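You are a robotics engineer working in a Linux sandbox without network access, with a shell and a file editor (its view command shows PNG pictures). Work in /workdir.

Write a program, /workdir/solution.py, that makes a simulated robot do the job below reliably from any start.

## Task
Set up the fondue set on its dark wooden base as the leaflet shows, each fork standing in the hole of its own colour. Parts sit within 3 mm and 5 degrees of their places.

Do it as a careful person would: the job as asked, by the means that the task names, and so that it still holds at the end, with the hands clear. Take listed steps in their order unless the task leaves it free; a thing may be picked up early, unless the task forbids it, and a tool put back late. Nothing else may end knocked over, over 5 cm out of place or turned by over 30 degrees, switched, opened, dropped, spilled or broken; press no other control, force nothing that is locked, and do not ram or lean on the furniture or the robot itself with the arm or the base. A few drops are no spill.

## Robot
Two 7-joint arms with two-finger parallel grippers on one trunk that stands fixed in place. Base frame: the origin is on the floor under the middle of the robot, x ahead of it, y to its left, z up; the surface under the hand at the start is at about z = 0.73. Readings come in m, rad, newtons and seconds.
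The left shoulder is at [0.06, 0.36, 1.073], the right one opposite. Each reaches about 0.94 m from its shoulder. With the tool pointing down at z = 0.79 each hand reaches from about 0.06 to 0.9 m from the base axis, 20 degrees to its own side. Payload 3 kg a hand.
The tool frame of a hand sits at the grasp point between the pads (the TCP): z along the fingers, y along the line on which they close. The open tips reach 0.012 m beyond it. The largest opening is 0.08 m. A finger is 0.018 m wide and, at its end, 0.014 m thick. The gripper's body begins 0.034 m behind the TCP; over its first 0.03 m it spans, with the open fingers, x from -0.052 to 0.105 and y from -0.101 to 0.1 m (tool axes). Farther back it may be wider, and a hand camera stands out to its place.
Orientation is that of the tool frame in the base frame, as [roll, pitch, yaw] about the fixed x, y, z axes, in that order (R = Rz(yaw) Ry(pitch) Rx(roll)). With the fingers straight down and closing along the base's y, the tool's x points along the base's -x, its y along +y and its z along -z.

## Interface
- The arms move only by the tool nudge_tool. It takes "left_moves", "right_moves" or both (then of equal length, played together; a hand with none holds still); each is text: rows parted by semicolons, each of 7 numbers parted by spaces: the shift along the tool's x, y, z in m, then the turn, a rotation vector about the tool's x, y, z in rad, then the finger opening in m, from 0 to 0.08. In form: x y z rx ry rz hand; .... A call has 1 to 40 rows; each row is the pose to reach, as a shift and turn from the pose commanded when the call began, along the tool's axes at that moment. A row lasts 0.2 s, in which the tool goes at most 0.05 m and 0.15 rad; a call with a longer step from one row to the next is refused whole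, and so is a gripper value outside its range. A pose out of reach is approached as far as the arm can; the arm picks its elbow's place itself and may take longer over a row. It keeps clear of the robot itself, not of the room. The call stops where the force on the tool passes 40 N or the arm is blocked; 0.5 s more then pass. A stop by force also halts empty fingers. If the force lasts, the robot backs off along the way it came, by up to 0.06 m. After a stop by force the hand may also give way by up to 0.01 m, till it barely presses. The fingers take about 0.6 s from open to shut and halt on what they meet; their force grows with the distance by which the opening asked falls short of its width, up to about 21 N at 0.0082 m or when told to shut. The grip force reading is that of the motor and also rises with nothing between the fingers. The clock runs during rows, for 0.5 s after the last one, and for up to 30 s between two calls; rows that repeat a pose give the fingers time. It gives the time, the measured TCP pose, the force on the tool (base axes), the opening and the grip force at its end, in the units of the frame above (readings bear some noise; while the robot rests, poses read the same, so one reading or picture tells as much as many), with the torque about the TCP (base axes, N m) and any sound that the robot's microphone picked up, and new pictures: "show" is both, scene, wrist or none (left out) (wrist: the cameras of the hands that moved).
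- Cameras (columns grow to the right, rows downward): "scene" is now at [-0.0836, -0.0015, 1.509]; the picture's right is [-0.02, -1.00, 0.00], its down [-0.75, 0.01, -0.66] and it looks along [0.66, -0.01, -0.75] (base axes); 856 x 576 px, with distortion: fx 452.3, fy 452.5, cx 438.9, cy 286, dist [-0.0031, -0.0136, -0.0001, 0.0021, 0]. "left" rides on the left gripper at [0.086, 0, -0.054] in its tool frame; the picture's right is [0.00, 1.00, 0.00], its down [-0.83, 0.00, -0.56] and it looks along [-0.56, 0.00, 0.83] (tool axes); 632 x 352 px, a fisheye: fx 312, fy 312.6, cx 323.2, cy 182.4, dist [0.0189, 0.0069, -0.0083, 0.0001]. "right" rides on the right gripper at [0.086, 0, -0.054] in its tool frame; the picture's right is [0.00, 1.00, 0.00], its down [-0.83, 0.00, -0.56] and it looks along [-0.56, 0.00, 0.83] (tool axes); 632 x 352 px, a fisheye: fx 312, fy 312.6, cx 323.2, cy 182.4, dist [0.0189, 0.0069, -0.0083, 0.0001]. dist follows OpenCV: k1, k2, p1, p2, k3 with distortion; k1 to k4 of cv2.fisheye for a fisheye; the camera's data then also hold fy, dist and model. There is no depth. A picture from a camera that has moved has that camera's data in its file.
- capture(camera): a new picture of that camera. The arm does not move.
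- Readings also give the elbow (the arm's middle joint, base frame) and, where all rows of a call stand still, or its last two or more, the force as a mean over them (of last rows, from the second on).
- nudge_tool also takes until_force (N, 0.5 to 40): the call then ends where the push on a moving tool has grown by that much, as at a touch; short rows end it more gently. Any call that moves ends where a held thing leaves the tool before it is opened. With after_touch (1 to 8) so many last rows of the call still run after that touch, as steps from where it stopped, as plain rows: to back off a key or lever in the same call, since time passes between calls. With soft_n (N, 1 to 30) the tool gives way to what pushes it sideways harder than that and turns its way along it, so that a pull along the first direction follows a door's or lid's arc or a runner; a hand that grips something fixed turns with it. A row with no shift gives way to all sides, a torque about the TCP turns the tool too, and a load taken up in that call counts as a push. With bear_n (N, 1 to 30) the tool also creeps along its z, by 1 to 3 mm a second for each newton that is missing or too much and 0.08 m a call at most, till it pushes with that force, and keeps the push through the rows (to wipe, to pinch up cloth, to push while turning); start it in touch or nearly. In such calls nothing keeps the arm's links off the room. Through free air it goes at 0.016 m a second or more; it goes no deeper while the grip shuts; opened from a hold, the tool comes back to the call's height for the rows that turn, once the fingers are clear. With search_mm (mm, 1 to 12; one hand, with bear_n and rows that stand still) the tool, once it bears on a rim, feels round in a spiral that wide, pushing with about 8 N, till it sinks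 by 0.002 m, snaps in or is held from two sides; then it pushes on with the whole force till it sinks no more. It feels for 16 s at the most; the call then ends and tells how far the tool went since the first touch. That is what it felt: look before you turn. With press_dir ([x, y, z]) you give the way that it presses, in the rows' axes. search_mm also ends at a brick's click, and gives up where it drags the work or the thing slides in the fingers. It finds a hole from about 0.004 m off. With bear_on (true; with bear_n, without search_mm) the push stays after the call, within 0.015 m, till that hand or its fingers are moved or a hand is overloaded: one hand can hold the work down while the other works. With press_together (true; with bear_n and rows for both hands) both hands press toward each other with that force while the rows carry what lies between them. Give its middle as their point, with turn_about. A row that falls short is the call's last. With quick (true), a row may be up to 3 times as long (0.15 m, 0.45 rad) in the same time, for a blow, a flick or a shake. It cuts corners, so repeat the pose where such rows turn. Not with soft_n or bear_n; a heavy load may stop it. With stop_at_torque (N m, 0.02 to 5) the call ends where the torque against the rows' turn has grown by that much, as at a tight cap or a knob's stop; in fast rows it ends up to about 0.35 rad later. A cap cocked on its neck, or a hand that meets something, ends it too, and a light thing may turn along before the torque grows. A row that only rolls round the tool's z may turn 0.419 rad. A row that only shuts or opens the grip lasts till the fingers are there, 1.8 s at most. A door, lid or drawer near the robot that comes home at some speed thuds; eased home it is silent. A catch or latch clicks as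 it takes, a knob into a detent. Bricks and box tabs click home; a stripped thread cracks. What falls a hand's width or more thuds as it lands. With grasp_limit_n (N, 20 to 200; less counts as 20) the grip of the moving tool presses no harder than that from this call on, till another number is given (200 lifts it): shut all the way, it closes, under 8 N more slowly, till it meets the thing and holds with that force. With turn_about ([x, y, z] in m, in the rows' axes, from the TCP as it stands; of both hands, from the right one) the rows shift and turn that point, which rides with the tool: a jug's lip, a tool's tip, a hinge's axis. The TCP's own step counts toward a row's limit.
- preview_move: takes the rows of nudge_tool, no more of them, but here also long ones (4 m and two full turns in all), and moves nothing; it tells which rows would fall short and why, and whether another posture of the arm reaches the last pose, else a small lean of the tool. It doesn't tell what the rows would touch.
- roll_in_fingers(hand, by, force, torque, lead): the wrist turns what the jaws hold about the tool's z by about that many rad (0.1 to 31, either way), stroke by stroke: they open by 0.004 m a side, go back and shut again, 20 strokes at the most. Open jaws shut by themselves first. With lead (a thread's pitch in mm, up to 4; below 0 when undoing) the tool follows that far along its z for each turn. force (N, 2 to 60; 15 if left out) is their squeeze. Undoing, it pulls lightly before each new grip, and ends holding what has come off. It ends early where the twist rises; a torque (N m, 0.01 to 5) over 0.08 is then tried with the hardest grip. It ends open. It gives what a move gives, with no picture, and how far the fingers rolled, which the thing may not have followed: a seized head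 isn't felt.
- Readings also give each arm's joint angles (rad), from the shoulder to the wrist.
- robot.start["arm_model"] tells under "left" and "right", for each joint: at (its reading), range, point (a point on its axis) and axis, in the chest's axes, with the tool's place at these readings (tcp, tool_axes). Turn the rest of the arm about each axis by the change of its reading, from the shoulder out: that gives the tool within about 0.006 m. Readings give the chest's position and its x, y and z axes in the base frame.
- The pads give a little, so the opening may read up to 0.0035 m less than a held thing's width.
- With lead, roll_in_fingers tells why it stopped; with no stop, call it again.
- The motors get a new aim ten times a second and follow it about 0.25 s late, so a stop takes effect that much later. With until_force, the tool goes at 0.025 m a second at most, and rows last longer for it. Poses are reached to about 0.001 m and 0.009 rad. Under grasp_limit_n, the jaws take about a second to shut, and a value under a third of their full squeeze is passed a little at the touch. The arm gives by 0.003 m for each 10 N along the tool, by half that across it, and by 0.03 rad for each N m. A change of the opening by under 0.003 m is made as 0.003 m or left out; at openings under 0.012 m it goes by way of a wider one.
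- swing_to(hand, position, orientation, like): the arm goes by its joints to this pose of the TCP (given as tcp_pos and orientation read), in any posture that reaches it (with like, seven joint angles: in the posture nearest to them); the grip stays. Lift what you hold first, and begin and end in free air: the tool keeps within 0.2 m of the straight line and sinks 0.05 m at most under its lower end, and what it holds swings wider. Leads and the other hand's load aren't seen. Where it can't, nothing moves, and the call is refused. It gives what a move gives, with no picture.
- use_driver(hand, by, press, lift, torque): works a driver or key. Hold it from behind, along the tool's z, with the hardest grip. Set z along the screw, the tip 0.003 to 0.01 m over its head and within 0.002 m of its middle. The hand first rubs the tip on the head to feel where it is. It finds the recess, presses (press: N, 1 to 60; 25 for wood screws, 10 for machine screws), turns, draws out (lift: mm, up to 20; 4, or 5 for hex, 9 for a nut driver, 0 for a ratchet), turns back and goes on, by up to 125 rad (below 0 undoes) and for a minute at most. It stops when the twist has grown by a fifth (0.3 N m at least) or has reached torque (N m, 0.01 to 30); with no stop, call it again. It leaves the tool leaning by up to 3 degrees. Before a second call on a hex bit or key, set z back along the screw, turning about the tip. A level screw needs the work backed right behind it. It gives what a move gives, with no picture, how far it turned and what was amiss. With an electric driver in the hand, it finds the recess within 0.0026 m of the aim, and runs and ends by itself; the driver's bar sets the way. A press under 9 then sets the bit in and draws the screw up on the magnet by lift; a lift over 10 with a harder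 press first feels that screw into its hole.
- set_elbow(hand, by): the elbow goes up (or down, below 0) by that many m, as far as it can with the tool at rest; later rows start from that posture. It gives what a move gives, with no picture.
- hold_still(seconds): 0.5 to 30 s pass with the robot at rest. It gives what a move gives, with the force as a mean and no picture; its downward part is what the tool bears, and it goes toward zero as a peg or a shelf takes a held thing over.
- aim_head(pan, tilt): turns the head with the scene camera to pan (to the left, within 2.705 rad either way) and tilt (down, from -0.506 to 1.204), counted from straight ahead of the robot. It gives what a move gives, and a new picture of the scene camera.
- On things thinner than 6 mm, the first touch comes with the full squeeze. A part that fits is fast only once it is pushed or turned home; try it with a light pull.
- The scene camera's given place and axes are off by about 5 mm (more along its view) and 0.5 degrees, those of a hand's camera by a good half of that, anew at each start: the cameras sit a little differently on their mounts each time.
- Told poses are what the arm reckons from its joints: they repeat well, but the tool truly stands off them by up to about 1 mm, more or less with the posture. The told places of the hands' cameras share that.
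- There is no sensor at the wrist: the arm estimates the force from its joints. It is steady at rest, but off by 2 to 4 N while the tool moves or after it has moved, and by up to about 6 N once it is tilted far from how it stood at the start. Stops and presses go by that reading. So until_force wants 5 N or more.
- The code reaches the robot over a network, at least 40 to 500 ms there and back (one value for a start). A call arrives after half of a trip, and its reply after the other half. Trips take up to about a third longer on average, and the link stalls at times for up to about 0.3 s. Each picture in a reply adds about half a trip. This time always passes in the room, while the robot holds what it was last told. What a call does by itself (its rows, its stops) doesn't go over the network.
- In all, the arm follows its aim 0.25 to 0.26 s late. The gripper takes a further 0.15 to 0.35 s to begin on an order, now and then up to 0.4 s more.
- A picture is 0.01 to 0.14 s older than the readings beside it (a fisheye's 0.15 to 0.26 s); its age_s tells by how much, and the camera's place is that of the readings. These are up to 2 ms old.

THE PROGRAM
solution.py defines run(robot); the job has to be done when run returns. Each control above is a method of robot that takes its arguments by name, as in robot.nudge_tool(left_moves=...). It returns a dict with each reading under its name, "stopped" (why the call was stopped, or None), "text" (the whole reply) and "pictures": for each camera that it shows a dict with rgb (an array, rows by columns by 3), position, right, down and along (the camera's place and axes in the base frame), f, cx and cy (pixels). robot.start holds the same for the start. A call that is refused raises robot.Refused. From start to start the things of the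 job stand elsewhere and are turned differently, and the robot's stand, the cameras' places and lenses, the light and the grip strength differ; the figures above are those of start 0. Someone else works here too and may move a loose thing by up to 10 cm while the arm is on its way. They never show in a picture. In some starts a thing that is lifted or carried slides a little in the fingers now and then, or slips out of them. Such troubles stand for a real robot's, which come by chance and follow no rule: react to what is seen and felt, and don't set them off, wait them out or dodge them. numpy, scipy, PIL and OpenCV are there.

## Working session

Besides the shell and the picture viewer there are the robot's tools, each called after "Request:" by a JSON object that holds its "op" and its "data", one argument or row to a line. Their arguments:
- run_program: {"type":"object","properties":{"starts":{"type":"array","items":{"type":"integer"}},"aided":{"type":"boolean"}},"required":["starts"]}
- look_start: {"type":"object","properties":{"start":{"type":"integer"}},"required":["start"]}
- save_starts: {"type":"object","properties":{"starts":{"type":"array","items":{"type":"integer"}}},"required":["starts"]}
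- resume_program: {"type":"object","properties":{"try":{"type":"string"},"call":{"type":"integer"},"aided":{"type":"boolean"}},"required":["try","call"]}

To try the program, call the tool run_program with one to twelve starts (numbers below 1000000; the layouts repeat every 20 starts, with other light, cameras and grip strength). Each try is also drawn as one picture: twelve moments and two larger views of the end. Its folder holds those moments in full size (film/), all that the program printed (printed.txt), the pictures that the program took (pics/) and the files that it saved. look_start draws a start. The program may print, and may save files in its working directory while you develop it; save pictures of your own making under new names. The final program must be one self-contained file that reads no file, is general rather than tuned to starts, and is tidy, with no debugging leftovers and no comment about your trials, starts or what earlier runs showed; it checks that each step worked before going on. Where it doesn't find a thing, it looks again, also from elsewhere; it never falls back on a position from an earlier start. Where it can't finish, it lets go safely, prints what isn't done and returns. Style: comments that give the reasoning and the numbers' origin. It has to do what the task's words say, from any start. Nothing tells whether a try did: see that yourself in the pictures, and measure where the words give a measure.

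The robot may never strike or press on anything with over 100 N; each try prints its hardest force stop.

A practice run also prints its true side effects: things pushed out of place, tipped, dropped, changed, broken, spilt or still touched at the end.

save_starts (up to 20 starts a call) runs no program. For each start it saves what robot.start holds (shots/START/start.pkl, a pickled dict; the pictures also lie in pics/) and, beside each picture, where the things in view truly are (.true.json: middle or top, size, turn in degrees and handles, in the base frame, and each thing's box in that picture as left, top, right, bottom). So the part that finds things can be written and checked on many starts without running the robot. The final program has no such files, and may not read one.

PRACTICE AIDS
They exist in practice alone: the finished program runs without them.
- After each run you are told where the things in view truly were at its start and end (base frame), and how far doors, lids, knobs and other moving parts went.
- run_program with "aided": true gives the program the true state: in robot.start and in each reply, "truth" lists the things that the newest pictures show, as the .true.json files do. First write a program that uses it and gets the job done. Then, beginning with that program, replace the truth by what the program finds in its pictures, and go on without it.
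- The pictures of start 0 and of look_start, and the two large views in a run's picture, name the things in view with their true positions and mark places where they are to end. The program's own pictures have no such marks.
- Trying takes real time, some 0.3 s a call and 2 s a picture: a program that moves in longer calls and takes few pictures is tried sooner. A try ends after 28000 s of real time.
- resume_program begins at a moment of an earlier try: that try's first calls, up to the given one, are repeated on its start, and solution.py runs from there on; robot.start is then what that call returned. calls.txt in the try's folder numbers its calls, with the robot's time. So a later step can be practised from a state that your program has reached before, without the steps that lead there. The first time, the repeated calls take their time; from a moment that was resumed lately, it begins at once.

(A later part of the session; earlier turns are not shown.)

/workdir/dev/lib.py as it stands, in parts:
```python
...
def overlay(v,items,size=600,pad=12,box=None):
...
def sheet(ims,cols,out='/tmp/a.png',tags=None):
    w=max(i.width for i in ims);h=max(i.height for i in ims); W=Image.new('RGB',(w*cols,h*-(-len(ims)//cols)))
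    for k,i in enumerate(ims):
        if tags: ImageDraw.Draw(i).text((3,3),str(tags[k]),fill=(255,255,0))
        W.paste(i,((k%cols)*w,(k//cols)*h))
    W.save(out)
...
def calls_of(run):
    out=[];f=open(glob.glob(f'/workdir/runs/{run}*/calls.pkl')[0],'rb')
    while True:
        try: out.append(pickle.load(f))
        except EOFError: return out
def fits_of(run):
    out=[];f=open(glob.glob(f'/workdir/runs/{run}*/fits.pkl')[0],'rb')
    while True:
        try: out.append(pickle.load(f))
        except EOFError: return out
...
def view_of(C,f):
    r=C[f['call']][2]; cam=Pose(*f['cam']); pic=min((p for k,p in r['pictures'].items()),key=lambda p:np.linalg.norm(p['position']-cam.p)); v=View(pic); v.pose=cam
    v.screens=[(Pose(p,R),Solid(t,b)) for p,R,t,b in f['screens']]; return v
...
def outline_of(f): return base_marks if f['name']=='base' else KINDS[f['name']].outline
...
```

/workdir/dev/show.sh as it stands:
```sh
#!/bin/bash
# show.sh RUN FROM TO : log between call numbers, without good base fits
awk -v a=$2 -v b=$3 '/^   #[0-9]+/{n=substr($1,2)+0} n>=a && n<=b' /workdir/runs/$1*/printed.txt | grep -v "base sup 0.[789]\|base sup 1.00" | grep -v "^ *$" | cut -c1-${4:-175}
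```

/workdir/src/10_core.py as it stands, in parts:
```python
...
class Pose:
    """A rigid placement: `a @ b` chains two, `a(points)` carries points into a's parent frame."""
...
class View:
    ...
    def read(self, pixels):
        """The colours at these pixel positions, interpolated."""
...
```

```bash
cd /workdir && ls runs && dev/show.sh 011_start8 60 200 200 | head -230
```

```text
002_start1
003_start4
004_start24
005_start24
006_start0
007_start0
009_start0
010_start0
010_start8
011_start1
011_start2
011_start3
011_start8
   #60 t189 R rows 18 {'until_force': 8} -> p [ 615.6 -195.2  811.5] F [-0.3 -0.8  2. ] w 30.0  
   #61 t191 R rows 3 {} -> p [ 615.6 -195.3  811.6] F [-0.2 -0.9  2.1] w 15.0  
   #62 t192 R rows 3 {} -> p [ 614.7 -195.4  834.4] F [-1.2 -1.  -1.5] w 15.0  
INSERT leg
   #63 t196 R rows 13 {'show': 'wrist'} -> p [ 807.4 -153.3  844.5] F [-0.1 -0.6 -1.7] w 15.0  
LINE_UP leg
      fit[59] leg sup 0.74 view 0.99 p [ 806.8 -153.8  775.9] d [ 1.7 -0.3  1. ] tilt 1.0 yaw 14.7 | vs truth [-0.9 -0.9  0.4] tilt 0.0 yaw 15.0
   #64 t198 R rows 5 {'show': 'wrist'} -> p [ 807.5 -152.8  836.8] F [-0.3 -1.5 -0.2] w 15.0  
      fit[61] leg sup 0.77 view 0.99 p [ 805.8 -153.1  768.3] d [ 1.7 -0.3  1. ] tilt 0.2 yaw 14.6 | vs truth [-0.2 -1.3  0.8] tilt 1.0 yaw 15.0
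   #65 t200 R rows 4 {'show': 'wrist'} -> p [ 807.5 -151.6  832.4] F [-0.2  0.  -0.4] w 15.0  
      fit[63] leg sup 0.79 view 0.99 p [ 805.9 -151.8  763.7] d [ 1.8 -0.2  0.9] tilt 0.2 yaw 14.6 | vs truth [-0.1 -1.   0.2] tilt 1.0 yaw 15.0
   #66 t204 R rows 10 {'until_force': 6} -> p [ 808.1 -151.4  819.9] F [-0.4 -0.6  3.6] w 15.0  
   #67 t204 R rows 1 {} -> p [ 808.  -151.4  819.9] F [ 0.2 -0.5  2.6] w 15.0  
LET_GO leg
   #68 t206 R rows 3 {} -> p [ 807.8 -151.4  819.4] F [-0.4  0.   1. ] w 30.0  
   #69 t209 R rows 9 {'show': 'wrist'} -> p [ 808.6 -151.7  889.2] F [-0.9 -1.9  0.8] w 30.0  
      fit[66] leg sup 0.98 view 0.93 p [ 805.8 -152.1  751.4] d [ 0.1  0.2 -0.3] tilt 0.4 yaw 14.8 | vs truth [-0.5 -1.2  0.9] tilt 0.0 yaw 15.0
   => leg off [ 0.1  0.3 -0.3] tilt 0.6 yaw -75.0 seated True
FIT_IN leg
CARRY leg
APPROACH leg
   plan leg right score 1.00 lean 0 target [ 0. 59. 12.]
   #70 t212 R rows 11 {'show': 'wrist'} -> p [ 614.4 -240.8  883. ] F [ 0.5 -0.5  1.8] w 30.0  
      fit[67] leg sup 0.90 view 1.00 p [ 614.5 -240.7  743. ] d [ 0.6 -0.1 -0.2] tilt 0.3 yaw 89.8 | vs truth [-0.8 -0.7  0.5] tilt 0.0 yaw 90.0
   plan leg right score 1.00 lean 0 target [ 0. 59. 12.]
PICK leg
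   #71 t219 R rows 24 {'until_force': 8} -> p [ 615.6 -240.4  812. ] F [-0.8 -0.4 -0.6] w 30.0  
   #72 t220 R rows 3 {} -> p [ 615.7 -240.   812.4] F [-0.5 -0.9 -0.8] w 15.0  
   #73 t222 R rows 3 {} -> p [ 615.8 -240.2  834.8] F [-0.1 -1.1 -1.6] w 15.0  
INSERT leg
   #74 t225 R rows 10 {'show': 'wrist'} -> p [718.4 -99.9 844.6] F [-0.7  0.   0. ] w 15.0  
LINE_UP leg
      fit[68] leg sup 0.70 view 1.00 p [ 717.1 -100.6  775.4] d [1.3 0.5 0.7] tilt 0.7 yaw 89.9 | vs truth [-0.4 -1.7  0.9] tilt 0.0 yaw 90.0
   #75 t227 R rows 5 {'show': 'wrist'} -> p [720.1 -99.9 837.5] F [ 0.3 -1.2 -0.8] w 15.0  
      fit[70] leg sup 0.71 view 1.00 p [ 718.2 -100.5  768.4] d [1.5 0.7 0.5] tilt 0.3 yaw 89.9 | vs truth [-0.6 -0.7  0.9] tilt 1.0 yaw 90.0
   #76 t229 R rows 4 {'show': 'wrist'} -> p [ 719.6 -101.2  832.5] F [-0.9  0.9 -1. ] w 15.0  
      fit[72] leg sup 0.62 view 1.00 p [ 717.5 -101.6  763.5] d [1.4 0.7 0.5] tilt 0.3 yaw 89.9 | vs truth [-0.3 -0.7  1. ] tilt 1.0 yaw 90.0
   #77 t231 R rows 5 {'show': 'wrist'} -> p [ 719.4 -100.   832.4] F [-0.7 -0.3 -0.6] w 15.0  
      fit[74] leg sup 0.66 view 1.00 p [ 717.5 -100.8  763.3] d [1.4 0.7 0.6] tilt 0.3 yaw 89.9 | vs truth [-0.3 -0.9  0.8] tilt 1.0 yaw 90.0
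   #78 t234 R rows 10 {'until_force': 6} -> p [ 719.8 -100.6  820.5] F [-0.5 -0.3  3.1] w 15.0  
   #79 t235 R rows 1 {} -> p [ 719.8 -100.6  820.5] F [ 0.2 -0.1  1.9] w 15.0  
LET_GO leg
   #80 t237 R rows 3 {} -> p [ 719.8 -100.6  819.4] F [0.  0.3 1. ] w 30.0  
   #81 t240 R rows 9 {'show': 'wrist'} -> p [ 719.6 -100.6  889.5] F [-1.1 -0.4  0.6] w 30.0  
      fit[77] leg sup 0.83 view 1.00 p [ 717.2 -101.4  750.9] d [-0.1 -0.2 -0.2] tilt 0.1 yaw 89.8 | vs truth [-0.9 -1.4  0.4] tilt 0.0 yaw 90.0
   => leg off [-0.2  0.2 -0.2] tilt 0.2 yaw 0.0 seated True
FIT_IN ring
CARRY ring
APPROACH ring
   plan ring right score 0.28 lean 8 target [ 0.  0. 89.]
   #82 t242 R rows 3 {} -> p [ 719.6 -100.6  889.5] F [-1.2 -0.3  0.6] w 44.0  
   #83 t246 R rows 16 {'show': 'wrist'} -> p [ 849.6 -410.6  825.9] F [-0.6 -0.3  0. ] w 44.0  
      fit[78] ring sup 0.85 view 1.00 p [ 794.3 -431.2  746.9] d [-1.   2.6  1.6] tilt 0.0 yaw -29.8 | vs truth [-0.7 -1.2  0.4] tilt 0.0 yaw 90.0
      fit[79] ring sup 0.88 view 1.00 p [ 794.3 -431.2  746.9] d [ 0. -0. -0.] tilt 0.1 yaw -30.2 | vs truth [-0.7 -1.2  0.4] tilt 0.0 yaw 90.0
   plan ring right score 0.33 lean 8 target [ 0.  0. 89.]
PICK ring
   #84 t253 R rows 24 {'until_force': 8} -> p [ 846.8 -401.8  756.8] F [-1.5 -0.6  1.1] w 44.0  
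   #85 t255 R rows 3 {} -> p [ 847.9 -401.   757.3] F [ 4.2 -0.2  0.2] w 24.6  
   #86 t256 R rows 4 {} -> p [ 847.  -401.3  780.1] F [-0.5 -0.6 -1.7] w 24.5  
INSERT ring
   #87 t261 R rows 20 {'show': 'wrist'} -> p [722.9 -70.  863.7] F [-0.6 -0.8 -0.7] w 24.5  
LINE_UP ring
      fit[80] ring sup 0.74 view 0.69 p [773.5 -98.5 853.4] d [-1.2  3.3  0.6] tilt 0.5 yaw 90.7 | vs truth [-0.5 -0.5 -0.1] tilt 0.0 yaw -149.0
   #88 t263 R rows 5 {'show': 'wrist'} -> p [724.5 -72.1 856.9] F [-0.4 -1.1  1. ] w 24.5  
      fit[82] ring sup 0.71 view 0.69 p [ 775.  -101.2  846.9] d [-1.2  3.3  0.6] tilt 0.1 yaw 89.8 | vs truth [-0.  -1.2 -0.6] tilt 0.0 yaw -150.0
   #89 t265 R rows 4 {'show': 'wrist'} -> p [724.6 -72.3 851.8] F [-0.4  0.4  0.4] w 24.5  
      fit[84] ring sup 0.72 view 0.69 p [ 774.9 -101.3  841.8] d [-1.2  3.3  0.6] tilt 0.1 yaw 89.9 | vs truth [-0.1 -0.3  0.3] tilt 0.0 yaw -150.0
   #90 t268 R rows 5 {'show': 'wrist'} -> p [724.5 -72.9 851.7] F [-0.4  0.1 -2.1] w 24.5  
      fit[86] ring sup 0.72 view 0.69 p [ 774.9 -102.   841.6] d [-1.2  3.3  0.6] tilt 0.1 yaw 89.9 | vs truth [-0.1 -1.   0.1] tilt 0.0 yaw -150.0
   #91 t271 R rows 11 {'until_force': 6} -> p [724.4 -72.5 839.2] F [-2.  -0.7  0.1] w 24.6 TOUCH 
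   #92 t272 R rows 1 {} -> p [724.5 -72.3 839.4] F [-2.1 -0.7 -0.1] w 24.5  
LET_GO ring
   #93 t274 R rows 3 {} -> p [724.3 -72.5 839.9] F [-2.3 -1.7  0.5] w 43.5  
   #94 t277 R rows 9 {'show': 'wrist'} -> p [724.  -72.5 909.9] F [ 0.7 -0.3  0.5] w 43.5  
      fit[89] ring sup 0.70 view 1.00 p [ 774.2 -102.1  828.6] d [-0.3 -0.3  0.3] tilt 0.3 yaw 89.6 | vs truth [-0.8 -1.   0.1] tilt 0.0 yaw -150.0
      fit[90] ring sup 0.77 view 1.00 p [ 774.2 -102.1  828.7] d [-0.  -0.   0.1] tilt 0.3 yaw 90.4 | vs truth [-0.8 -1.1  0.2] tilt 0.0 yaw -150.0
   => ring off [-0.3  0.3  0.5] tilt 0.3 yaw 0.7 seated True
FIT_IN pot
CARRY pot
APPROACH pot
   plan pot left score 0.97 lean 15 target [-0.  0. 92.]
   #95 t280 L rows 3 {} -> p [ 420.   619.7 1119.9] F [ 1.2 -2.  -0.1] w 29.7  
   #96 t286 R rows 27 {} -> p [ 420.3 -620.2 1119.2] F [-0.4  0.1  1.1] w 43.5  
   #97 t292 L rows 25 {'show': 'wrist'} -> p [822.1 302.1 875.1] F [-0.1 -1.4 -0.1] w 29.7  
      fit[91] pot sup 0.92 view 0.87 p [754.9 276.8 740.1] d [ 3.9 -2.9  2.7] tilt 0.1 yaw -4.9 | vs truth [ 0.  -1.2  0.6] tilt 0.0 yaw -171.0
      fit[92] pot sup 0.95 view 1.00 p [754.9 276.8 740.1] d [0. 0. 0.] tilt 0.1 yaw 44.9 | vs truth [ 0.  -1.2  0.6] tilt 0.0 yaw -171.0
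   plan pot left score 1.00 lean 23 target [-0.  0. 92.]
   #98 t295 L rows 5 {'show': 'wrist'} -> p [818.7 312.9 877.3] F [ 1.3 -0.1 -1.6] w 29.7  
      fit[93] pot sup 0.80 view 0.87 p [755.  277.2 740. ] d [ 0.1  0.4 -0.1] tilt 0.2 yaw 44.9 | vs truth [ 0.2 -0.8  0.5] tilt 0.0 yaw -171.0
      fit[94] pot sup 0.80 view 0.84 p [755.  277.2 740. ] d [-0. -0. -0.] tilt 0.2 yaw -9.1 | vs truth [ 0.2 -0.8  0.5] tilt 0.0 yaw -171.0
   plan pot left score 0.97 lean 15 target [-0.  0. 92.]
   #99 t298 L rows 5 {'show': 'wrist'} -> p [826.5 293.  877.6] F [ 0.6 -1.5  0.5] w 29.7  
      fit[95] pot sup 0.97 view 0.85 p [754.2 276.9 739.3] d [-0.8 -0.3 -0.7] tilt 0.2 yaw -9.1 | vs truth [-0.7 -1.2 -0.2] tilt 0.0 yaw -171.0
      fit[96] pot sup 0.98 view 1.00 p [754.2 276.9 739.3] d [0. 0. 0.] tilt 0.2 yaw 36.8 | vs truth [-0.7 -1.1 -0.2] tilt 0.0 yaw -171.0
   plan pot left score 1.00 lean 23 target [-0.  0. 92.]
PICK pot
   #100 t305 L rows 28 {'until_force': 8} -> p [822.2 303.9 806.4] F [ 1.1 -0.9 -0.4] w 29.7  
   #101 t307 L rows 3 {} -> p [821.7 304.3 806.4] F [-0.9  0.5  0. ] w 4.1  
   #102 t308 L rows 3 {} -> p [822.1 304.3 827.4] F [ 0.5  0.2 -6.8] w 3.9  
INSERT pot
   #103 t313 L rows 18 {'show': 'wrist'} -> p [793.6 -32.3 919.9] F [ 0.5 -0.7 -6.7] w 3.9  
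LINE_UP pot
      fit[97] pot sup 0.81 view 0.56 p [ 775.2 -101.4  853.4] d [1.6 0.5 0.2] tilt 1.3 yaw 90.1 | vs truth [-0.3 -1.1  1.9] tilt 1.0 yaw -117.0
   #104 t315 L rows 5 {'show': 'wrist'} -> p [793.1 -30.2 912. ] F [ 1.4 -0.9 -5.8] w 3.9  
      fit[99] pot sup 0.77 view 0.56 p [ 776.6 -100.3  846.2] d [1.7 0.5 0.2] tilt 0.4 yaw 90.0 | vs truth [ 0.3 -1.4  1.7] tilt 1.0 yaw -117.0
   #105 t317 L rows 4 {'show': 'wrist'} -> p [792.4 -30.2 908.3] F [ 1.1 -1.1 -5.8] w 3.9  
      fit[101] pot sup 0.78 view 0.56 p [ 775.6 -100.7  842.5] d [1.8 0.5 0.2] tilt 0.4 yaw 90.1 | vs truth [ 0.3 -1.8  2. ] tilt 1.0 yaw -117.0
   #106 t320 L rows 9 {'until_force': 6} -> p [791.8 -29.6 898.1] F [ 1.3 -1.1 -2.8] w 3.9 TOUCH 
   #107 t321 L rows 1 {} -> p [791.9 -29.7 898.5] F [ 1.  -1.6 -4.9] w 3.9  
LET_GO pot
   #108 t323 L rows 3 {} -> p [791.5 -30.1 899.3] F [ 0.8 -0.5 -1. ] w 30.0  
   #109 t326 L rows 10 {'show': 'wrist'} -> p [791.7 -30.1 968.9] F [-0.2  0.1 -1.8] w 30.0  
      fit[104] pot sup 0.81 view 0.88 p [ 775.7 -100.6  831.7] d [0.8 0.3 0.1] tilt 0.2 yaw 89.8 | vs truth [ 0.8 -0.5  0.2] tilt 0.0 yaw -117.0
      fit[105] pot sup 0.81 view 0.85 p [ 775.7 -100.6  831.7] d [-0.  0.  0.] tilt 0.2 yaw 49.3 | vs truth [ 0.8 -0.5  0.2] tilt 0.0 yaw -117.0
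   => pot off [ 0.2 -0.7  0.1] tilt 0.2 yaw -40.5 seated False
CARRY pot
APPROACH pot
   plan pot right score 1.00 lean 0 target [-0.  0. 92.]
   #110 t328 R rows 3 {} -> p [ 420.9 -619.8 1119.2] F [ 0.9 -0.6  1.1] w 29.5  
   #111 t336 L rows 31 {} -> p [ 418.4  617.7 1122.2] F [ 1.2 -1.9 -0.8] w 30.0  
   #112 t342 R rows 26 {'show': 'wrist'} -> p [ 743.9 -166.6  969.2] F [-0.3  0.2  1.7] w 29.5  
      fit[106] pot sup 0.61 view 0.91 p [ 770.6 -102.6  834.1] d [-5.1 -2.   2.4] tilt 1.7 yaw 49.3 | vs truth [-3.3 -2.3  2.6] tilt 0.0 yaw -117.0
      fit[107] pot sup 0.59 view 0.87 p [ 770.5 -102.6  834.1] d [-0. -0.  0.] tilt 1.7 yaw 93.9 | vs truth [-3.4 -2.3  2.6] tilt 0.0 yaw -117.0
   plan pot right score 1.00 lean 0 target [-0.  0. 92.]
PICK pot
   #113 t348 R rows 24 {'until_force': 8} -> p [ 749.9 -171.6  904.4] F [ 0.7 -1.1  0.6] w 29.5  
   #114 t350 R rows 3 {} -> p [ 750.  -171.5  904.4] F [-2.7  0.7  2.2] w 4.2  
   #115 t352 R rows 3 {} -> p [ 749.3 -171.8  925.9] F [-1.1 -1.  -5.4] w 3.9  
INSERT pot
   #116 t353 R rows 3 {'show': 'wrist'} -> p [ 747.9 -168.6  921.8] F [ 0.4 -0.3 -5.8] w 3.9  
LINE_UP pot
      fit[108] pot sup 0.46 view 0.46 p [ 776.  -105.8  851.1] d [ 1.9 -4.8 -1.6] tilt 0.7 yaw 88.2 | vs truth [-3.7 -1.4  2.6] tilt 1.0 yaw -124.0
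   #117 t356 R rows 5 {'show': 'wrist'} -> p [ 747.2 -166.1  917.1] F [ 0.  -0.7 -3.3] w 3.9  
      fit[110] pot sup 0.38 view 0.46 p [772.5 -99.5 847.1] d [-0.1 -2.3 -1.6] tilt 1.7 yaw 89.6 | vs truth [-4.6  0.8  2.6] tilt 1.0 yaw -123.0
      fit[111] pot sup 0.48 view 0.46 p [ 775.5 -103.9  847.6] d [ 2.8 -6.7 -1.2] tilt 1.2 yaw 88.0 | vs truth [-2.7 -2.1  3.1] tilt 1.0 yaw -123.0
   #118 t358 R rows 6 {'show': 'wrist'} -> p [ 748.9 -166.2  909.9] F [-0.6 -0.2 -4.9] w 3.9  
      fit[113] pot sup 0.39 view 0.46 p [772.3 -98.2 841.4] d [ 0.2 -2.7 -1.7] tilt 2.3 yaw 91.4 | vs truth [-5.  -0.7  1.9] tilt 2.0 yaw -121.0
      fit[114] pot sup 0.50 view 0.46 p [ 775.  -102.2  841.8] d [ 2.9 -6.7 -1.3] tilt 0.3 yaw 90.8 | vs truth [-3.3 -3.2  2.3] tilt 2.0 yaw -121.0
   #119 t360 R rows 5 {'show': 'wrist'} -> p [ 747.  -165.2  910.7] F [ 0.7 -0.6 -4.1] w 3.9  
      fit[116] pot sup 0.41 view 0.46 p [772.3 -99.  842. ] d [ 1.2 -4.  -1.7] tilt 2.0 yaw 89.9 | vs truth [-3.8 -1.1  2.4] tilt 1.0 yaw -122.0
      fit[117] pot sup 0.51 view 0.46 p [ 774.  -101.8  842.3] d [ 2.9 -6.8 -1.4] tilt 0.4 yaw 89.5 | vs truth [-2.8 -2.8  2.8] tilt 1.0 yaw -122.0
   #120 t363 R rows 4 {'show': 'wrist'} -> p [ 747.8 -165.8  910.6] F [ 0.  -1.3 -3.8] w 3.9  
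      fit[119] pot sup 0.40 view 0.46 p [772.3 -98.9 841.8] d [ 0.7 -3.5 -1.7] tilt 2.4 yaw 90.0 | vs truth [-4.6 -1.1  2.3] tilt 1.0 yaw -122.0
      fit[120] pot sup 0.51 view 0.46 p [ 774.5 -102.1  842.1] d [ 2.9 -6.7 -1.4] tilt 0.4 yaw 89.5 | vs truth [-3.2 -3.1  2.6] tilt 1.0 yaw -122.0
   #121 t365 R rows 9 {'until_force': 6} -> p [ 747.8 -166.3  906.4] F [-0.6  0.  -2.5] w 3.9 TOUCH 
   #122 t367 R rows 5 {'show': 'wrist'} -> p [ 746.8 -165.   919. ] F [-0.6 -2.1 -5.9] w 3.9  
LINE_UP pot
      fit[122] pot sup 0.50 view 0.46 p [ 772.9 -101.8  849.7] d [0.2 0.2 1. ] tilt 1.0 yaw 90.1 | vs truth [-3.5 -2.5  3.1] tilt 0.0 yaw -122.0
   #123 t370 R rows 5 {'show': 'wrist'} -> p [ 747.1 -165.5  915.8] F [ 0.2 -0.6 -6.3] w 3.9  
      fit[124] pot sup 0.48 view 0.46 p [ 774.4 -102.1  846.9] d [0.1 0.1 1. ] tilt 0.3 yaw 89.1 | vs truth [-3.5 -3.   2.4] tilt 1.0 yaw -123.0
   #124 t372 R rows 4 {'show': 'wrist'} -> p [ 747.5 -165.9  910.9] F [ 0.4 -2.5 -4.7] w 3.9  
      fit[126] pot sup 0.48 view 0.46 p [ 775.1 -102.5  842.2] d [-0.   0.2  1. ] tilt 0.3 yaw 89.1 | vs truth [-2.7 -2.4  2.7] tilt 1.0 yaw -123.0
   #125 t374 R rows 9 {'until_force': 6} -> p [ 747.5 -166.2  906.9] F [-1.6 -2.4 -0.9] w 3.9 TOUCH 
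   #126 t376 R rows 5 {'show': 'wrist'} -> p [ 745.7 -164.4  919.1] F [-1.1  0.3 -5.7] w 3.9  
LINE_UP pot
      fit[128] pot sup 0.50 view 0.46 p [ 772.8 -102.1  849.1] d [0.  0.1 1. ] tilt 1.1 yaw 89.1 | vs truth [-2.7 -2.5  2.6] tilt 1.0 yaw -123.0
   #127 t378 R rows 5 {'show': 'wrist'} -> p [ 747.5 -166.   916.3] F [-0.1 -0.3 -5.4] w 3.9  
      fit[130] pot sup 0.50 view 0.46 p [ 775.2 -102.8  847.8] d [ 0.2 -0.1  1. ] tilt 0.1 yaw 88.5 | vs truth [-2.8 -2.7  3.3] tilt 1.0 yaw -123.0
   #128 t380 R rows 5 {'show': 'wrist'} -> p [ 748.4 -166.1  910.4] F [ 0.6 -2.  -4. ] w 3.9  
      fit[132] pot sup 0.50 view 0.46 p [ 775.1 -102.6  841.9] d [-0.  -0.1  1. ] tilt 0.2 yaw 90.0 | vs truth [-3.  -2.5  3.4] tilt 1.0 yaw -122.0
   #129 t383 R rows 5 {'show': 'wrist'} -> p [ 748.4 -165.6  911. ] F [-0.1 -0.7 -3.6] w 3.9  
      fit[134] pot sup 0.50 view 0.46 p [ 775.2 -101.9  842. ] d [ 0.1 -0.1  0.9] tilt 0.2 yaw 90.1 | vs truth [-2.9 -2.7  2.5] tilt 1.0 yaw -122.0
   #130 t385 R rows 9 {'until_force': 6} -> p [ 746.9 -165.7  905.4] F [-0.6 -0.9 -4.1] w 3.9 TOUCH 
   #131 t403 R rows 5 {'bear_n': 10, 'search_mm': 4} -> p [ 749.4 -168.4  903. ] F [-2.5 -0.2  1.9] w 3.9  clock: 403.0 | left_tcp_pos: [0.4185, 0.6176, 1.1226] | left_orientation: [3.137, 0.005, -2.5
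   #132 t404 R rows 1 {} -> p [ 749.5 -168.6  903.2] F [-1.7 -0.1 -1.4] w 3.9  
   #133 t405 R rows 1 {} -> p [ 749.2 -168.6  903.5] F [-1.2 -0.5 -4.7] w 3.9  
LET_GO pot
   #134 t407 R rows 3 {} -> p [ 750.2 -168.5  903.8] F [-0.6 -1.1  1.4] w 30.0  
   #135 t409 R rows 9 {'show': 'wrist'} -> p [ 749.6 -167.6  974.1] F [-1.2 -0.3 -0.7] w 30.0  
      fit[137] pot sup 0.60 view 0.85 p [ 773.3 -104.1  834.2] d [-1.3 -2.1  2.6] tilt 1.7 yaw 89.5 | vs truth [-3.6 -2.7  2.7] tilt 0.0 yaw -121.0
      fit[138] pot sup 0.56 view 0.91 p [ 773.2 -104.1  834.3] d [-0.1 -0.   0. ] tilt 1.8 yaw 58.1 | vs truth [-3.7 -2.7  2.7] tilt 0.0 yaw -121.0
   => pot off [-1.9  0.4  2.6] tilt 1.8 yaw -31.4 seated False
CARRY pot
APPROACH pot
   plan pot right score 1.00 lean 0 target [-0.  0. 92.]
   #136 t412 R rows 3 {'show': 'wrist'} -> p [ 755.  -173.5  973.2] F [-1.   0.5  0.5] w 30.0  
      fit[139] pot sup 0.65 view 0.91 p [ 773.1 -104.3  834.4] d [-0.  -0.2  0.2] tilt 1.8 yaw 58.1 | vs truth [-3.7 -2.9  2.9] tilt 0.0 yaw -121.0
      fit[140] pot sup 0.65 view 0.91 p [ 773.2 -104.4  834.4] d [ 0.1 -0.1 -0. ] tilt 1.8 yaw 58.0 | vs truth [-3.7 -2.9  2.9] tilt 0.0 yaw -121.0
   plan pot right score 1.00 lean 0 target [-0.  0. 92.]
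PICK pot
   #137 t417 R rows 18 {'until_force': 8} -> p [ 755.5 -172.8  903.5] F [ 0.  -0.4  0.6] w 30.0  
   #138 t419 R rows 3 {} -> p [ 755.5 -173.   904.2] F [ 0.4 -0.2  2.5] w 4.1  
   #139 t421 R rows 3 {} -> p [ 754.6 -173.3  925. ] F [-1.2 -0.9 -4.7] w 3.9  
INSERT pot
   #140 t423 R rows 7 {'show': 'wrist'} -> p [ 794.9 -171.4  921.9] F [-1.3 -1.6 -4.5] w 3.9  
LINE_UP pot
      fit[141] pot sup 0.69 view 0.34 p [ 776.5 -103.9  852.1] d [ 1.5 -1.8 -1.3] tilt 1.1 yaw 89.3 | vs truth [-0.2 -2.1  2.5] tilt 2.0 yaw -87.0
   #141 t425 R rows 5 {'show': 'wrist'} -> p [ 794.4 -169.1  915.9] F [-1.2 -0.9 -3.7] w 3.9  
      fit[143] pot sup 0.65 view 0.34 p [ 774.2 -102.1  846.1] d [ 1.6 -1.8 -1.4] tilt 0.1 yaw 89.8 | vs truth [ 0.2 -2.2  2.6] tilt 1.0 yaw -87.0
   #142 t427 R rows 4 {'show': 'wrist'} -> p [ 794.4 -169.5  912. ] F [-1.5 -0.9 -3.8] w 3.9  
      fit[145] pot sup 0.59 view 0.34 p [ 775.7 -100.7  841.2] d [ 3.1 -0.3 -2.2] tilt 1.0 yaw 89.4 | vs truth [ 0.  -0.8  2.7] tilt 1.0 yaw -87.0
   #143 t429 R rows 5 {'show': 'wrist'} -> p [ 793.  -169.9  912.7] F [-1.6 -2.4 -4.1] w 3.9  
      fit[147] pot sup 0.63 view 0.35 p [ 773.1 -103.9  841.5] d [ 1.8 -2.9 -2.7] tilt 0.8 yaw 89.7 | vs truth [ 0.1 -3.3  2. ] tilt 1.0 yaw -87.0
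   #144 t432 R rows 5 {'show': 'wrist'} -> p [ 794.3 -168.5  913. ] F [-0.4 -1.  -5.2] w 3.9  
      fit[149] pot sup 0.68 view 0.34 p [ 774.2 -101.6  843. ] d [ 1.7 -1.8 -1.5] tilt 0.1 yaw 89.8 | vs truth [ 0.2 -2.6  2.5] tilt 1.0 yaw -87.0
   #145 t435 R rows 10 {'until_force': 6} -> p [ 795.3 -169.   903.7] F [-1.3 -0.4 -3.7] w 3.9 TOUCH 
   #146 t436 R rows 1 {} -> p [ 795.3 -168.6  904.3] F [-1.1 -1.2 -4.3] w 3.9  
LET_GO pot
   #147 t438 R rows 3 {} -> p [ 795.3 -168.6  904.4] F [-0.7 -0.7 -0.2] w 30.0  
   #148 t440 R rows 9 {'show': 'wrist'} -> p [ 794.7 -168.6  974.7] F [-0.9  1.1 -0.6] w 30.0  
      fit[152] pot sup 0.61 view 0.91 p [ 772.5 -102.4  832.9] d [-1.7  0.1  1.8] tilt 1.5 yaw 89.5 | vs truth [-3.  -2.4  1.4] tilt 0.0 yaw -87.0
      fit[153] pot sup 0.60 view 0.85 p [ 772.4 -102.4  832.9] d [-0.1  0.   0. ] tilt 1.6 yaw 93.5 | vs truth [-3.  -2.4  1.4] tilt 0.0 yaw -87.0
   => pot off [0.8 1.5 1.8] tilt 1.6 yaw 4.0 seated False
CARRY pot
APPROACH pot
   plan pot right score 1.00 lean 0 target [-0.  0. 92.]
   #149 t443 R rows 3 {'show': 'wrist'} -> p [ 788.9 -171.2  972.1] F [-1.8 -0.9  1.7] w 30.0  
      fit[154] pot sup 0.61 view 0.85 p [ 772.9 -101.5  833. ] d [0.5 0.8 0.1] tilt 1.3 yaw 93.5 | vs truth [-2.7 -1.7  1.5] tilt 0.0 yaw -87.0
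      fit[155] pot sup 0.62 view 0.85 p [ 773.1 -101.5  832.9] d [ 0.2  0.  -0.1] tilt 1.2 yaw 93.4 | vs truth [-2.6 -1.7  1.4] tilt 0.0 yaw -87.0
   plan pot right score 1.00 lean 0 target [-0.  0. 92.]
PICK pot
   #150 t448 R rows 18 {'until_force': 8} -> p [ 788.5 -171.5  901.7] F [0.5 0.7 1.2] w 30.0  
   #151 t450 R rows 3 {} -> p [ 788.3 -171.1  902.5] F [-0.9 -0.7  1.5] w 4.3  
   #152 t451 R rows 3 {} -> p [ 788.3 -171.4  923.3] F [-1.3  0.2 -6.4] w 4.1  
INSERT pot
   #153 t453 R rows 3 {'show': 'wrist'} -> p [ 784.  -174.6  921.5] F [-0.5 -1.3 -5. ] w 4.1  
LINE_UP pot
      fit[156] pot sup 0.72 view 0.34 p [ 778.3 -105.2  850.6] d [ 5.6 -2.2 -2.4] tilt 1.1 yaw 87.0 | vs truth [-1.2 -1.7  1.1] tilt 1.0 yaw -94.0
   #154 t456 R rows 7 {'show': 'wrist'} -> p [ 782.7 -171.1  916.6] F [ 0.2 -0.4 -2.9] w 4.1  
      fit[158] pot sup 0.72 view 0.34 p [ 774.8 -100.9  846.6] d [ 5.7 -2.  -2.3] tilt 0.2 yaw 89.2 | vs truth [-1.1 -1.9  1.1] tilt 1.0 yaw -91.0
   #155 t458 R rows 4 {'show': 'wrist'} -> p [ 782.6 -172.4  911.5] F [-0.6 -0.9 -4. ] w 4.1  
      fit[160] pot sup 0.76 view 0.34 p [ 774.9 -102.8  841.8] d [ 5.9 -2.3 -2.2] tilt 0.2 yaw 89.2 | vs truth [-1.  -2.8  1.3] tilt 1.0 yaw -91.0
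   #156 t460 R rows 5 {'show': 'wrist'} -> p [ 781.8 -171.8  911.9] F [ 0.  -1.5 -5.7] w 4.1  
      fit[162] pot sup 0.74 view 0.34 p [ 773.7 -102.2  842.1] d [ 5.4 -2.4 -2.1] tilt 0.3 yaw 89.3 | vs truth [-1.1 -3.1  1.6] tilt 1.0 yaw -91.0
   #157 t462 R rows 4 {'show': 'wrist'} -> p [ 782.6 -171.3  911.2] F [-1.1 -0.5 -5.3] w 4.1  
      fit[164] pot sup 0.74 view 0.34 p [ 774.8 -101.5  841.6] d [ 5.7 -2.1 -2.2] tilt 0.2 yaw 89.2 | vs truth [-1.1 -2.5  1.1] tilt 1.0 yaw -91.0
   #158 t465 R rows 9 {'until_force': 6} -> p [ 781.9 -172.1  902.7] F [ 0.9 -0.9 -1.9] w 4.1 TOUCH 
   #159 t466 R rows 1 {} -> p [ 781.8 -172.1  902.8] F [ 0.5 -0.5 -3.1] w 4.1  
LET_GO pot
   #160 t468 R rows 3 {} -> p [ 782.4 -172.2  903.2] F [ 0.  -2.2  0.7] w 30.0  
```

```bash
cd /workdir && cat > /tmp/v.py <<'E'
import sys
exec(open('/workdir/dev/lib.py').read())
run=sys.argv[1]; idx=eval(sys.argv[2]); C=calls_of(run); F=fits_of(run)
ims=[]
for i in idx:
    f=F[i]; v=view_of(C,f); ims.append(overlay(v,[(outline_of(f),Pose(*f['pose']))],size=int(sys.argv[3]) if len(sys.argv)>3 else 632,box=[0,0,632,352] if len(sys.argv)<=4 else None))
sheet(ims,int(sys.argv[4]) if len(sys.argv)>4 else 2,tags=idx)
E
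cp /tmp/v.py dev/v.py; python dev/v.py 011_start8 "[92,94,97,105,107,111,141,156]" 800
```

```text
(no output)
```

View /tmp/a.png

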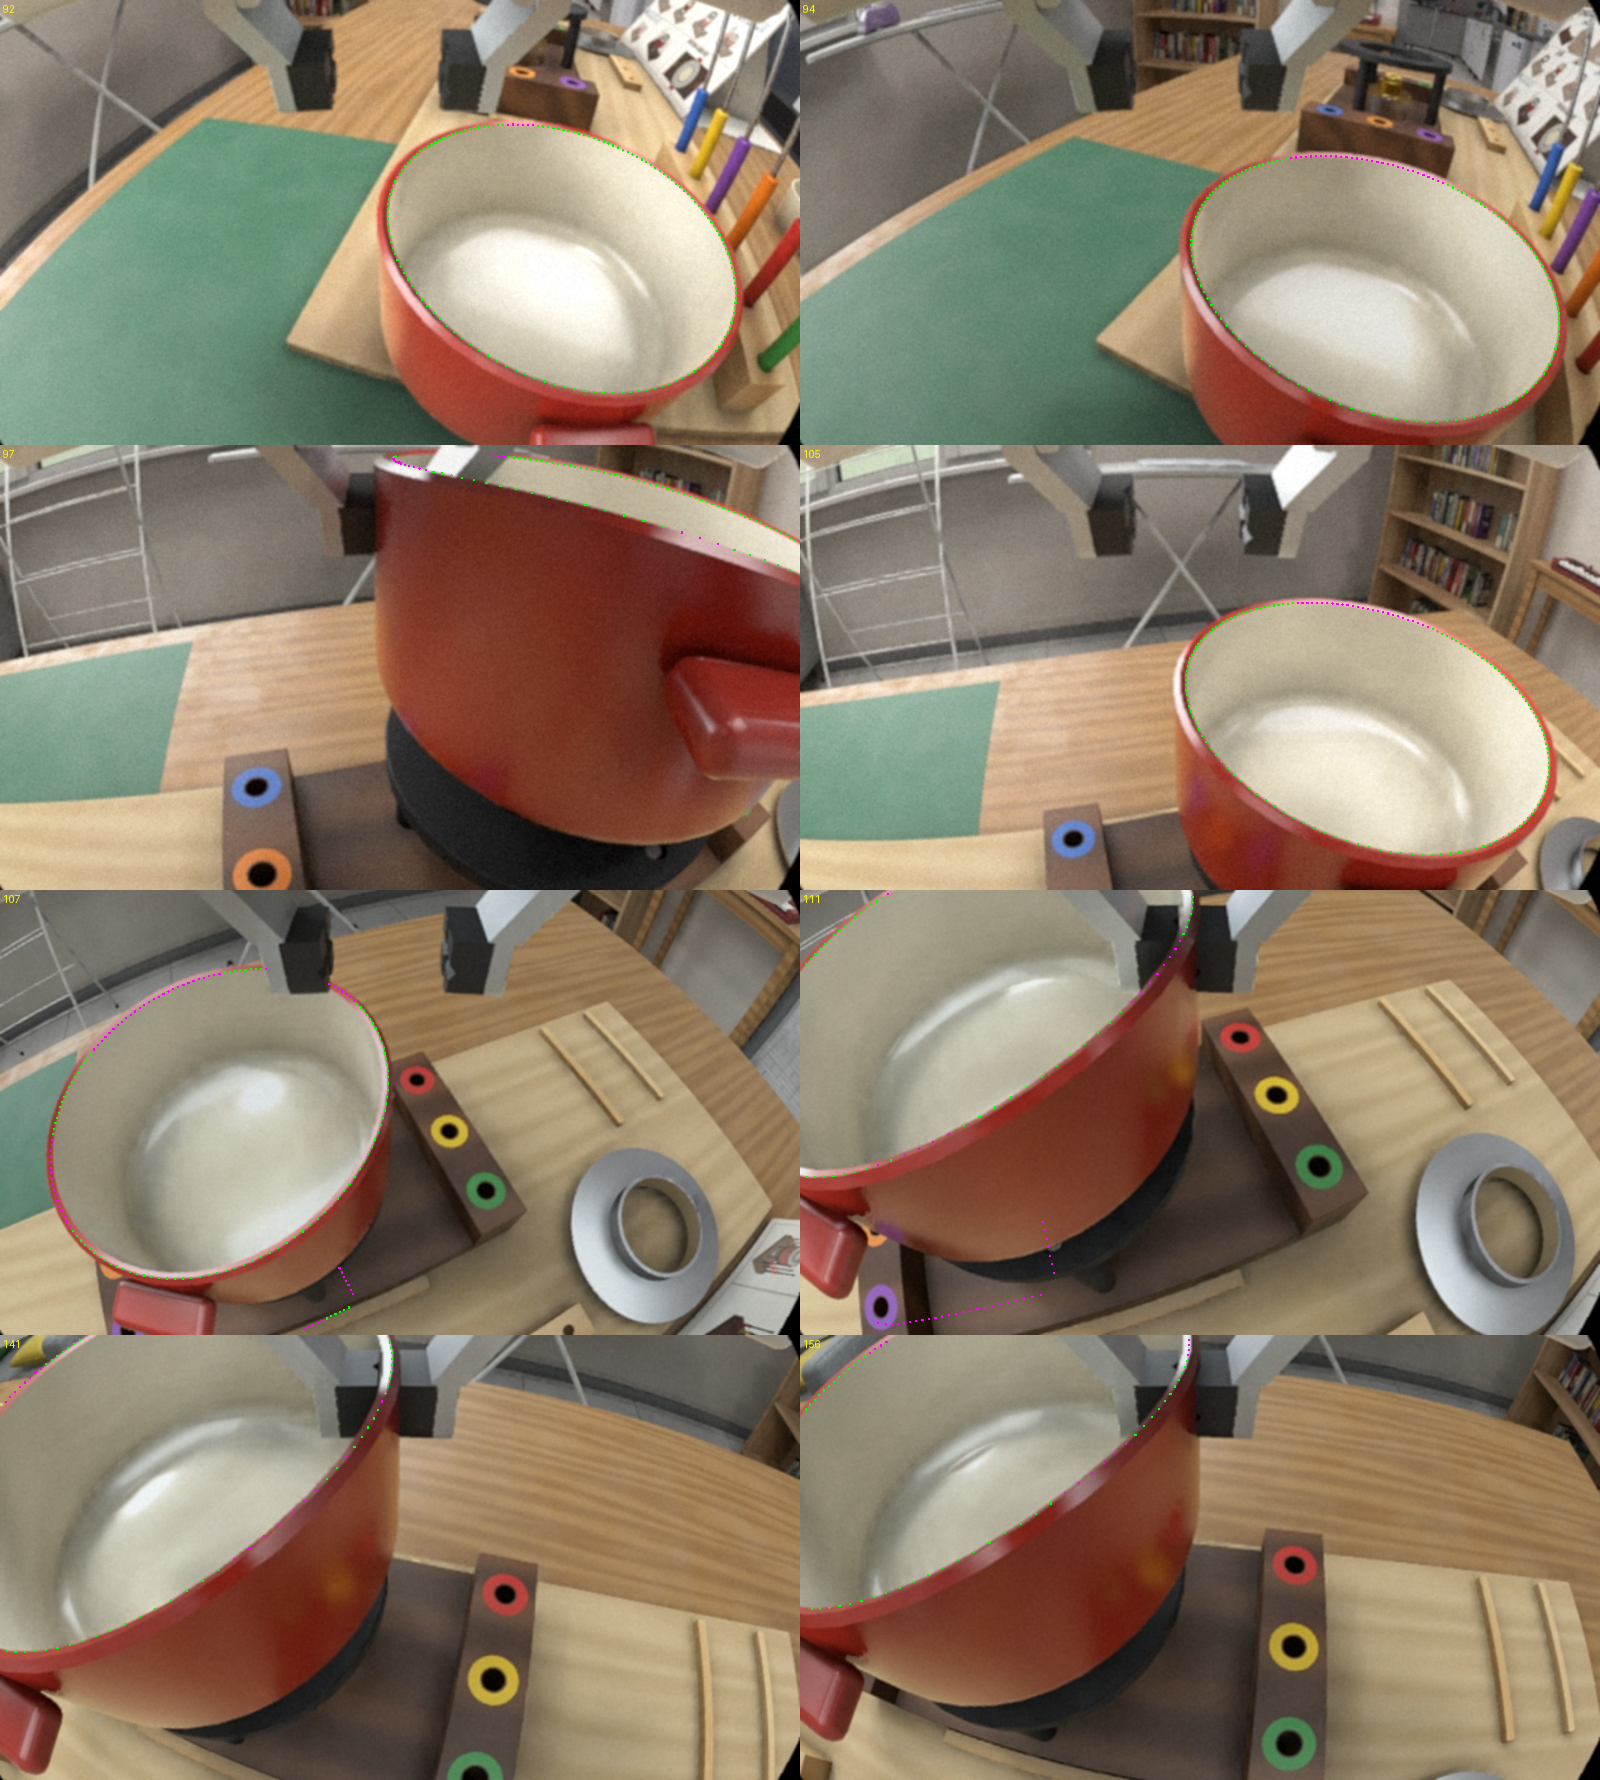

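```bash
cd /workdir && dev/show.sh 011_start2 18 34 190 | head -60; echo ......; grep -n "=> \|^pot\|^crown\|plan pot\|Not done" runs/011_start2/printed.txt | head -60; tail -3 runs/011_start2/printed.txt | cut -c1-600
```

```text
   #18 t74 R rows 1 {} -> p [ 726.1 -149.1  780.1] F [0.8 1.  5. ] w 53.9  
LET_GO cup
   #19 t76 R rows 3 {} -> p [ 725.6 -149.5  778.8] F [1.8 0.9 3.1] w 75.9  
   #20 t78 R rows 9 {'show': 'wrist'} -> p [ 725.8 -149.5  848.9] F [ 0.8  2.2 -0.1] w 75.9  
      fit[19] cup sup 0.76 view 1.00 p [ 725.3 -150.8  750. ] d [-1.2  0.2  1.3] tilt 0.6 yaw -7.5 | vs truth [-1.5 -1.7  1. ] tilt 0.0 yaw -23.0
   => cup off [0.3 1.1 1.3] tilt 0.4 yaw -97.5 seated True
FIT_IN crown
CARRY crown
APPROACH crown
   plan crown right score 1.00 lean 23 target [ 0.  1. 39.]
   #21 t81 R rows 3 {} -> p [ 725.9 -149.5  848.9] F [ 0.8  2.2 -0.1] w 51.8  
   #22 t84 R rows 13 {'show': 'wrist'} -> p [483.9 -66.1 835.9] F [2.5 0.5 2.1] w 51.8  
      fit[20] crown sup 0.96 view 1.00 p [494.8 -63.2 736.3] d [ 1.8  0.5 -3.8] tilt 12.3 yaw -0.6 | vs truth [-0.7 -1.2  1. ] tilt 14.0 yaw -62.0
      fit[21] crown sup 0.95 view 1.00 p [494.9 -63.2 736.2] d [ 0.1 -0.  -0.1] tilt 12.6 yaw -1.2 | vs truth [-0.7 -1.2  0.9] tilt 14.0 yaw -62.0
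   plan crown right score 1.00 lean 23 target [ 0.  1. 39.]
PICK crown
   #23 t91 R rows 25 {'until_force': 8} -> p [489.5 -61.8 762.8] F [4.5 1.8 2.1] w 51.8  
   #24 t93 R rows 3 {} -> p [489.5 -61.8 763. ] F [4.4 1.7 2. ] w 0.0  
LET_GO crown
   #25 t95 R rows 3 {} -> p [489.5 -61.7 763. ] F [4.4 1.7 1.9] w 51.4  
   #26 t98 R rows 9 {'show': 'wrist'} -> p [489.6 -62.  832.8] F [3.  0.9 0.8] w 51.4  
crown: the fingers closed on 0.0 mm, not on the crown
CARRY crown
APPROACH crown
   plan crown right score 1.00 lean 23 target [ 0.  1. 39.]
   #27 t100 R rows 3 {'show': 'wrist'} -> p [485.6 -63.2 832.6] F [2.2 0.3 0.5] w 51.4  
      fit[22] crown sup 0.05 view 1.00 p [494.3 -63.5 736.3] d [-0.6 -0.3  0.2] tilt 12.9 yaw -1.2 | vs truth [63.6 33.6  6. ] tilt 0.0 yaw -67.0
      fit[23] crown sup 0.05 view 1.00 p [494.2 -63.5 736.3] d [-0.1 -0.1 -0. ] tilt 12.7 yaw -0.5 | vs truth [63.5 33.5  6. ] tilt 0.0 yaw -67.0
      fit[24] crown sup 0.49 view 1.00 p [427.6 -97.8 731.6] d [ 0.1 -0.3 -7.5] tilt 1.6 yaw -0.0 | vs truth [-0.1 -0.6  1.6] tilt 0.0 yaw -67.0
      fit[25] crown sup 0.95 view 1.00 p [427.7 -97.8 731.1] d [ 0.   0.  -0.5] tilt 1.4 yaw -6.7 | vs truth [-0.1 -0.6  1.1] tilt 0.0 yaw -67.0
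      fit[26] crown sup 0.00 view 0.00 p [ 717.5 -310.   739.1] d [0. 0. 0.] tilt 0.0 yaw 0.0 | vs truth [ 289.5 -213.     9.1] tilt 0.0 yaw -67.0
      fit[27] crown sup 0.00 view 0.00 p [ 717.5 -310.   739.1] d [0. 0. 0.] tilt 0.0 yaw -15.0 | vs truth [ 289.5 -213.     9.1] tilt 0.0 yaw -67.0
      fit[28] crown sup 0.00 view 0.00 p [ 780.  -305.   739.1] d [0. 0. 0.] tilt 0.0 yaw 0.0 | vs truth [ 352.  -208.     9.1] tilt 0.0 yaw -67.0
      fit[29] crown sup 0.00 view 0.00 p [ 780.  -305.   739.1] d [0. 0. 0.] tilt 0.0 yaw -15.0 | vs truth [ 352.  -208.     9.1] tilt 0.0 yaw -67.0
      fit[30] crown sup 0.00 view 0.04 p [ 815.  -167.5  739.1] d [0. 0. 0.] tilt 0.0 yaw 0.0 | vs truth [387.  -70.5   9.1] tilt 0.0 yaw -67.0
      fit[31] crown sup 0.00 view 0.05 p [ 815.  -167.5  739.1] d [ 0. -0.  0.] tilt 0.0 yaw -5.2 | vs truth [387.  -70.5   9.1] tilt 0.0 yaw -67.0
      fit[32] crown sup 0.09 view 0.99 p [388.4  60.4 743.8] d [0.9 5.4 4.8] tilt 2.9 yaw 0.0 | vs truth [-39.5 156.8  13.8] tilt 0.0 yaw -67.0
      fit[33] crown sup 0.08 view 1.00 p [388.5  60.4 743.9] d [ 0.1 -0.   0.1] tilt 2.9 yaw -1.6 | vs truth [-39.4 156.8  13.9] tilt 0.0 yaw -67.0
      fit[34] crown sup 0.26 view 1.00 p [429.6 154.8 739. ] d [ 2.1 -0.2 -0.1] tilt 5.3 yaw 0.0 | vs truth [  0.5 251.5   9. ] tilt 0.0 yaw -67.0
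      fit[35] crown sup 0.24 view 1.00 p [429.9 154.9 739.1] d [0.3 0.2 0.1] tilt 5.6 yaw 13.7 | vs truth [  0.7 251.7   9. ] tilt 0.0 yaw -67.0
   plan crown left score 0.67 lean 30 target [ 0.  1. 39.]
   #28 t104 L rows 3 {} -> p [ 420.   619.2 1119.6] F [1.2 1.  1.3] w 52.2  
   #29 t110 R rows 27 {} -> p [ 416.4 -619.2 1121.3] F [2.7 0.8 1.2] w 51.4  
   #30 t118 L rows 34 {'show': 'wrist'} -> p [424.4 -96.7 827.6] F [0.7 0.7 0.7] w 52.2  
      fit[36] crown sup 0.94 view 1.00 p [428.  -96.3 731.4] d [0.3 1.5 0.3] tilt 0.4 yaw -6.7 | vs truth [0.  0.8 1.4] tilt 0.0 yaw -67.0
      fit[37] crown sup 0.94 view 1.00 p [428.  -96.2 731.4] d [-0.   0.1  0. ] tilt 0.4 yaw -6.7 | vs truth [0.1 0.9 1.4] tilt 0.0 yaw -67.0
   plan crown left score 0.67 lean 30 target [ 0.  1. 39.]
PICK crown
   #31 t123 L rows 19 {'until_force': 8} -> p [428.7 -97.6 758.8] F [ 0.9 -0.1  1.3] w 52.2  
   #32 t125 L rows 3 {} -> p [428.8 -97.6 759. ] F [ 1.  -0.2  1.4] w 29.0  
   #33 t127 L rows 3 {} -> p [428.8 -97.4 780.2] F [0.1 0.2 0. ] w 29.0  
INSERT crown
   #34 t132 L rows 19 {'show': 'wrist'} -> p [ 727.5 -150.5  826.7] F [ 0.7  0.6 -0.4] w 29.0  
LINE_UP crown
      fit[38] crown sup 0.60 view 1.00 p [ 726.  -149.9  799.2] d [ 0.5  1.  -0.2] tilt 0.5 yaw 89.6 | vs truth [-0.9  0.   2.2] tilt 1.0 yaw 30.0
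......
55:   => cup off [0.3 1.1 1.3] tilt 0.4 yaw -97.5 seated True
71:crown: the fingers closed on 0.0 mm, not on the crown
120:   => crown off [-0.   0.6 -0.5] tilt 0.4 yaw -0.1 seated True
152:   => leg off [ 0.2  0.4 -0.3] tilt 0.1 yaw 15.0 seated True
185:   => leg off [-0.3  0.2 -0. ] tilt 0.3 yaw -22.5 seated True
218:   => leg off [-0.1  0.2 -0. ] tilt 0.3 yaw 7.5 seated True
251:   => ring off [-0.6 -0.2  0.2] tilt 0.3 yaw 0.3 seated True
255:   plan pot right score 0.96 lean 8 target [-0. -0. 92.]
260:   plan pot right score 1.00 lean 8 target [-0. -0. 92.]
265:   plan pot left score 1.00 lean 15 target [-0. -0. 92.]
272:   plan pot right score 1.00 lean 8 target [-0. -0. 92.]
277:   plan pot right score 0.92 lean 0 target [-0. -0. 92.]
281:   plan pot right score 1.00 lean 8 target [-0. -0. 92.]
311:   => pot off [-0.3 -0.7 -1.4] tilt 0.6 yaw -87.2 seated False
314:   plan pot right score 1.00 lean 0 target [-0. -0. 92.]
318:   plan pot right score 1.00 lean 0 target [-0. -0. 92.]
345:   => pot off [0.9 1.1 1.6] tilt 1.2 yaw -49.5 seated False
348:   plan pot right score 1.00 lean 0 target [-0. -0. 92.]
352:   plan pot right score 1.00 lean 0 target [-0. -0. 92.]
356:   plan pot right score 1.00 lean 0 target [-0. -0. 92.]
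386:   => pot off [-0.6  1.3 -0.4] tilt 0.5 yaw -4.5 seated False
389:   plan pot right score 1.00 lean 0 target [-0. -0. 92.]
393:   plan pot right score 1.00 lean 0 target [-0. -0. 92.]
445:   => pot off [-1.2  0.5  1.1] tilt 1.0 yaw -63.0 seated False
448:   plan pot right score 1.00 lean 0 target [-0. -0. 92.]
452:   plan pot right score 1.00 lean 0 target [-0. -0. 92.]
476:   => pot off [1.3 1.6 1.9] tilt 1.3 yaw 1.9 seated False
477:Not done: the pot is not in its place
                                                                                                                                                                                                                                                                                                                                                                                                                                                                                                                                                                                                                        
TROUBLES ['#24 the fingers closed on 0.0 mm, not on the crown', '#170 the pot is not in its place']
END calls 171 real 564 s cpu 48 s
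```

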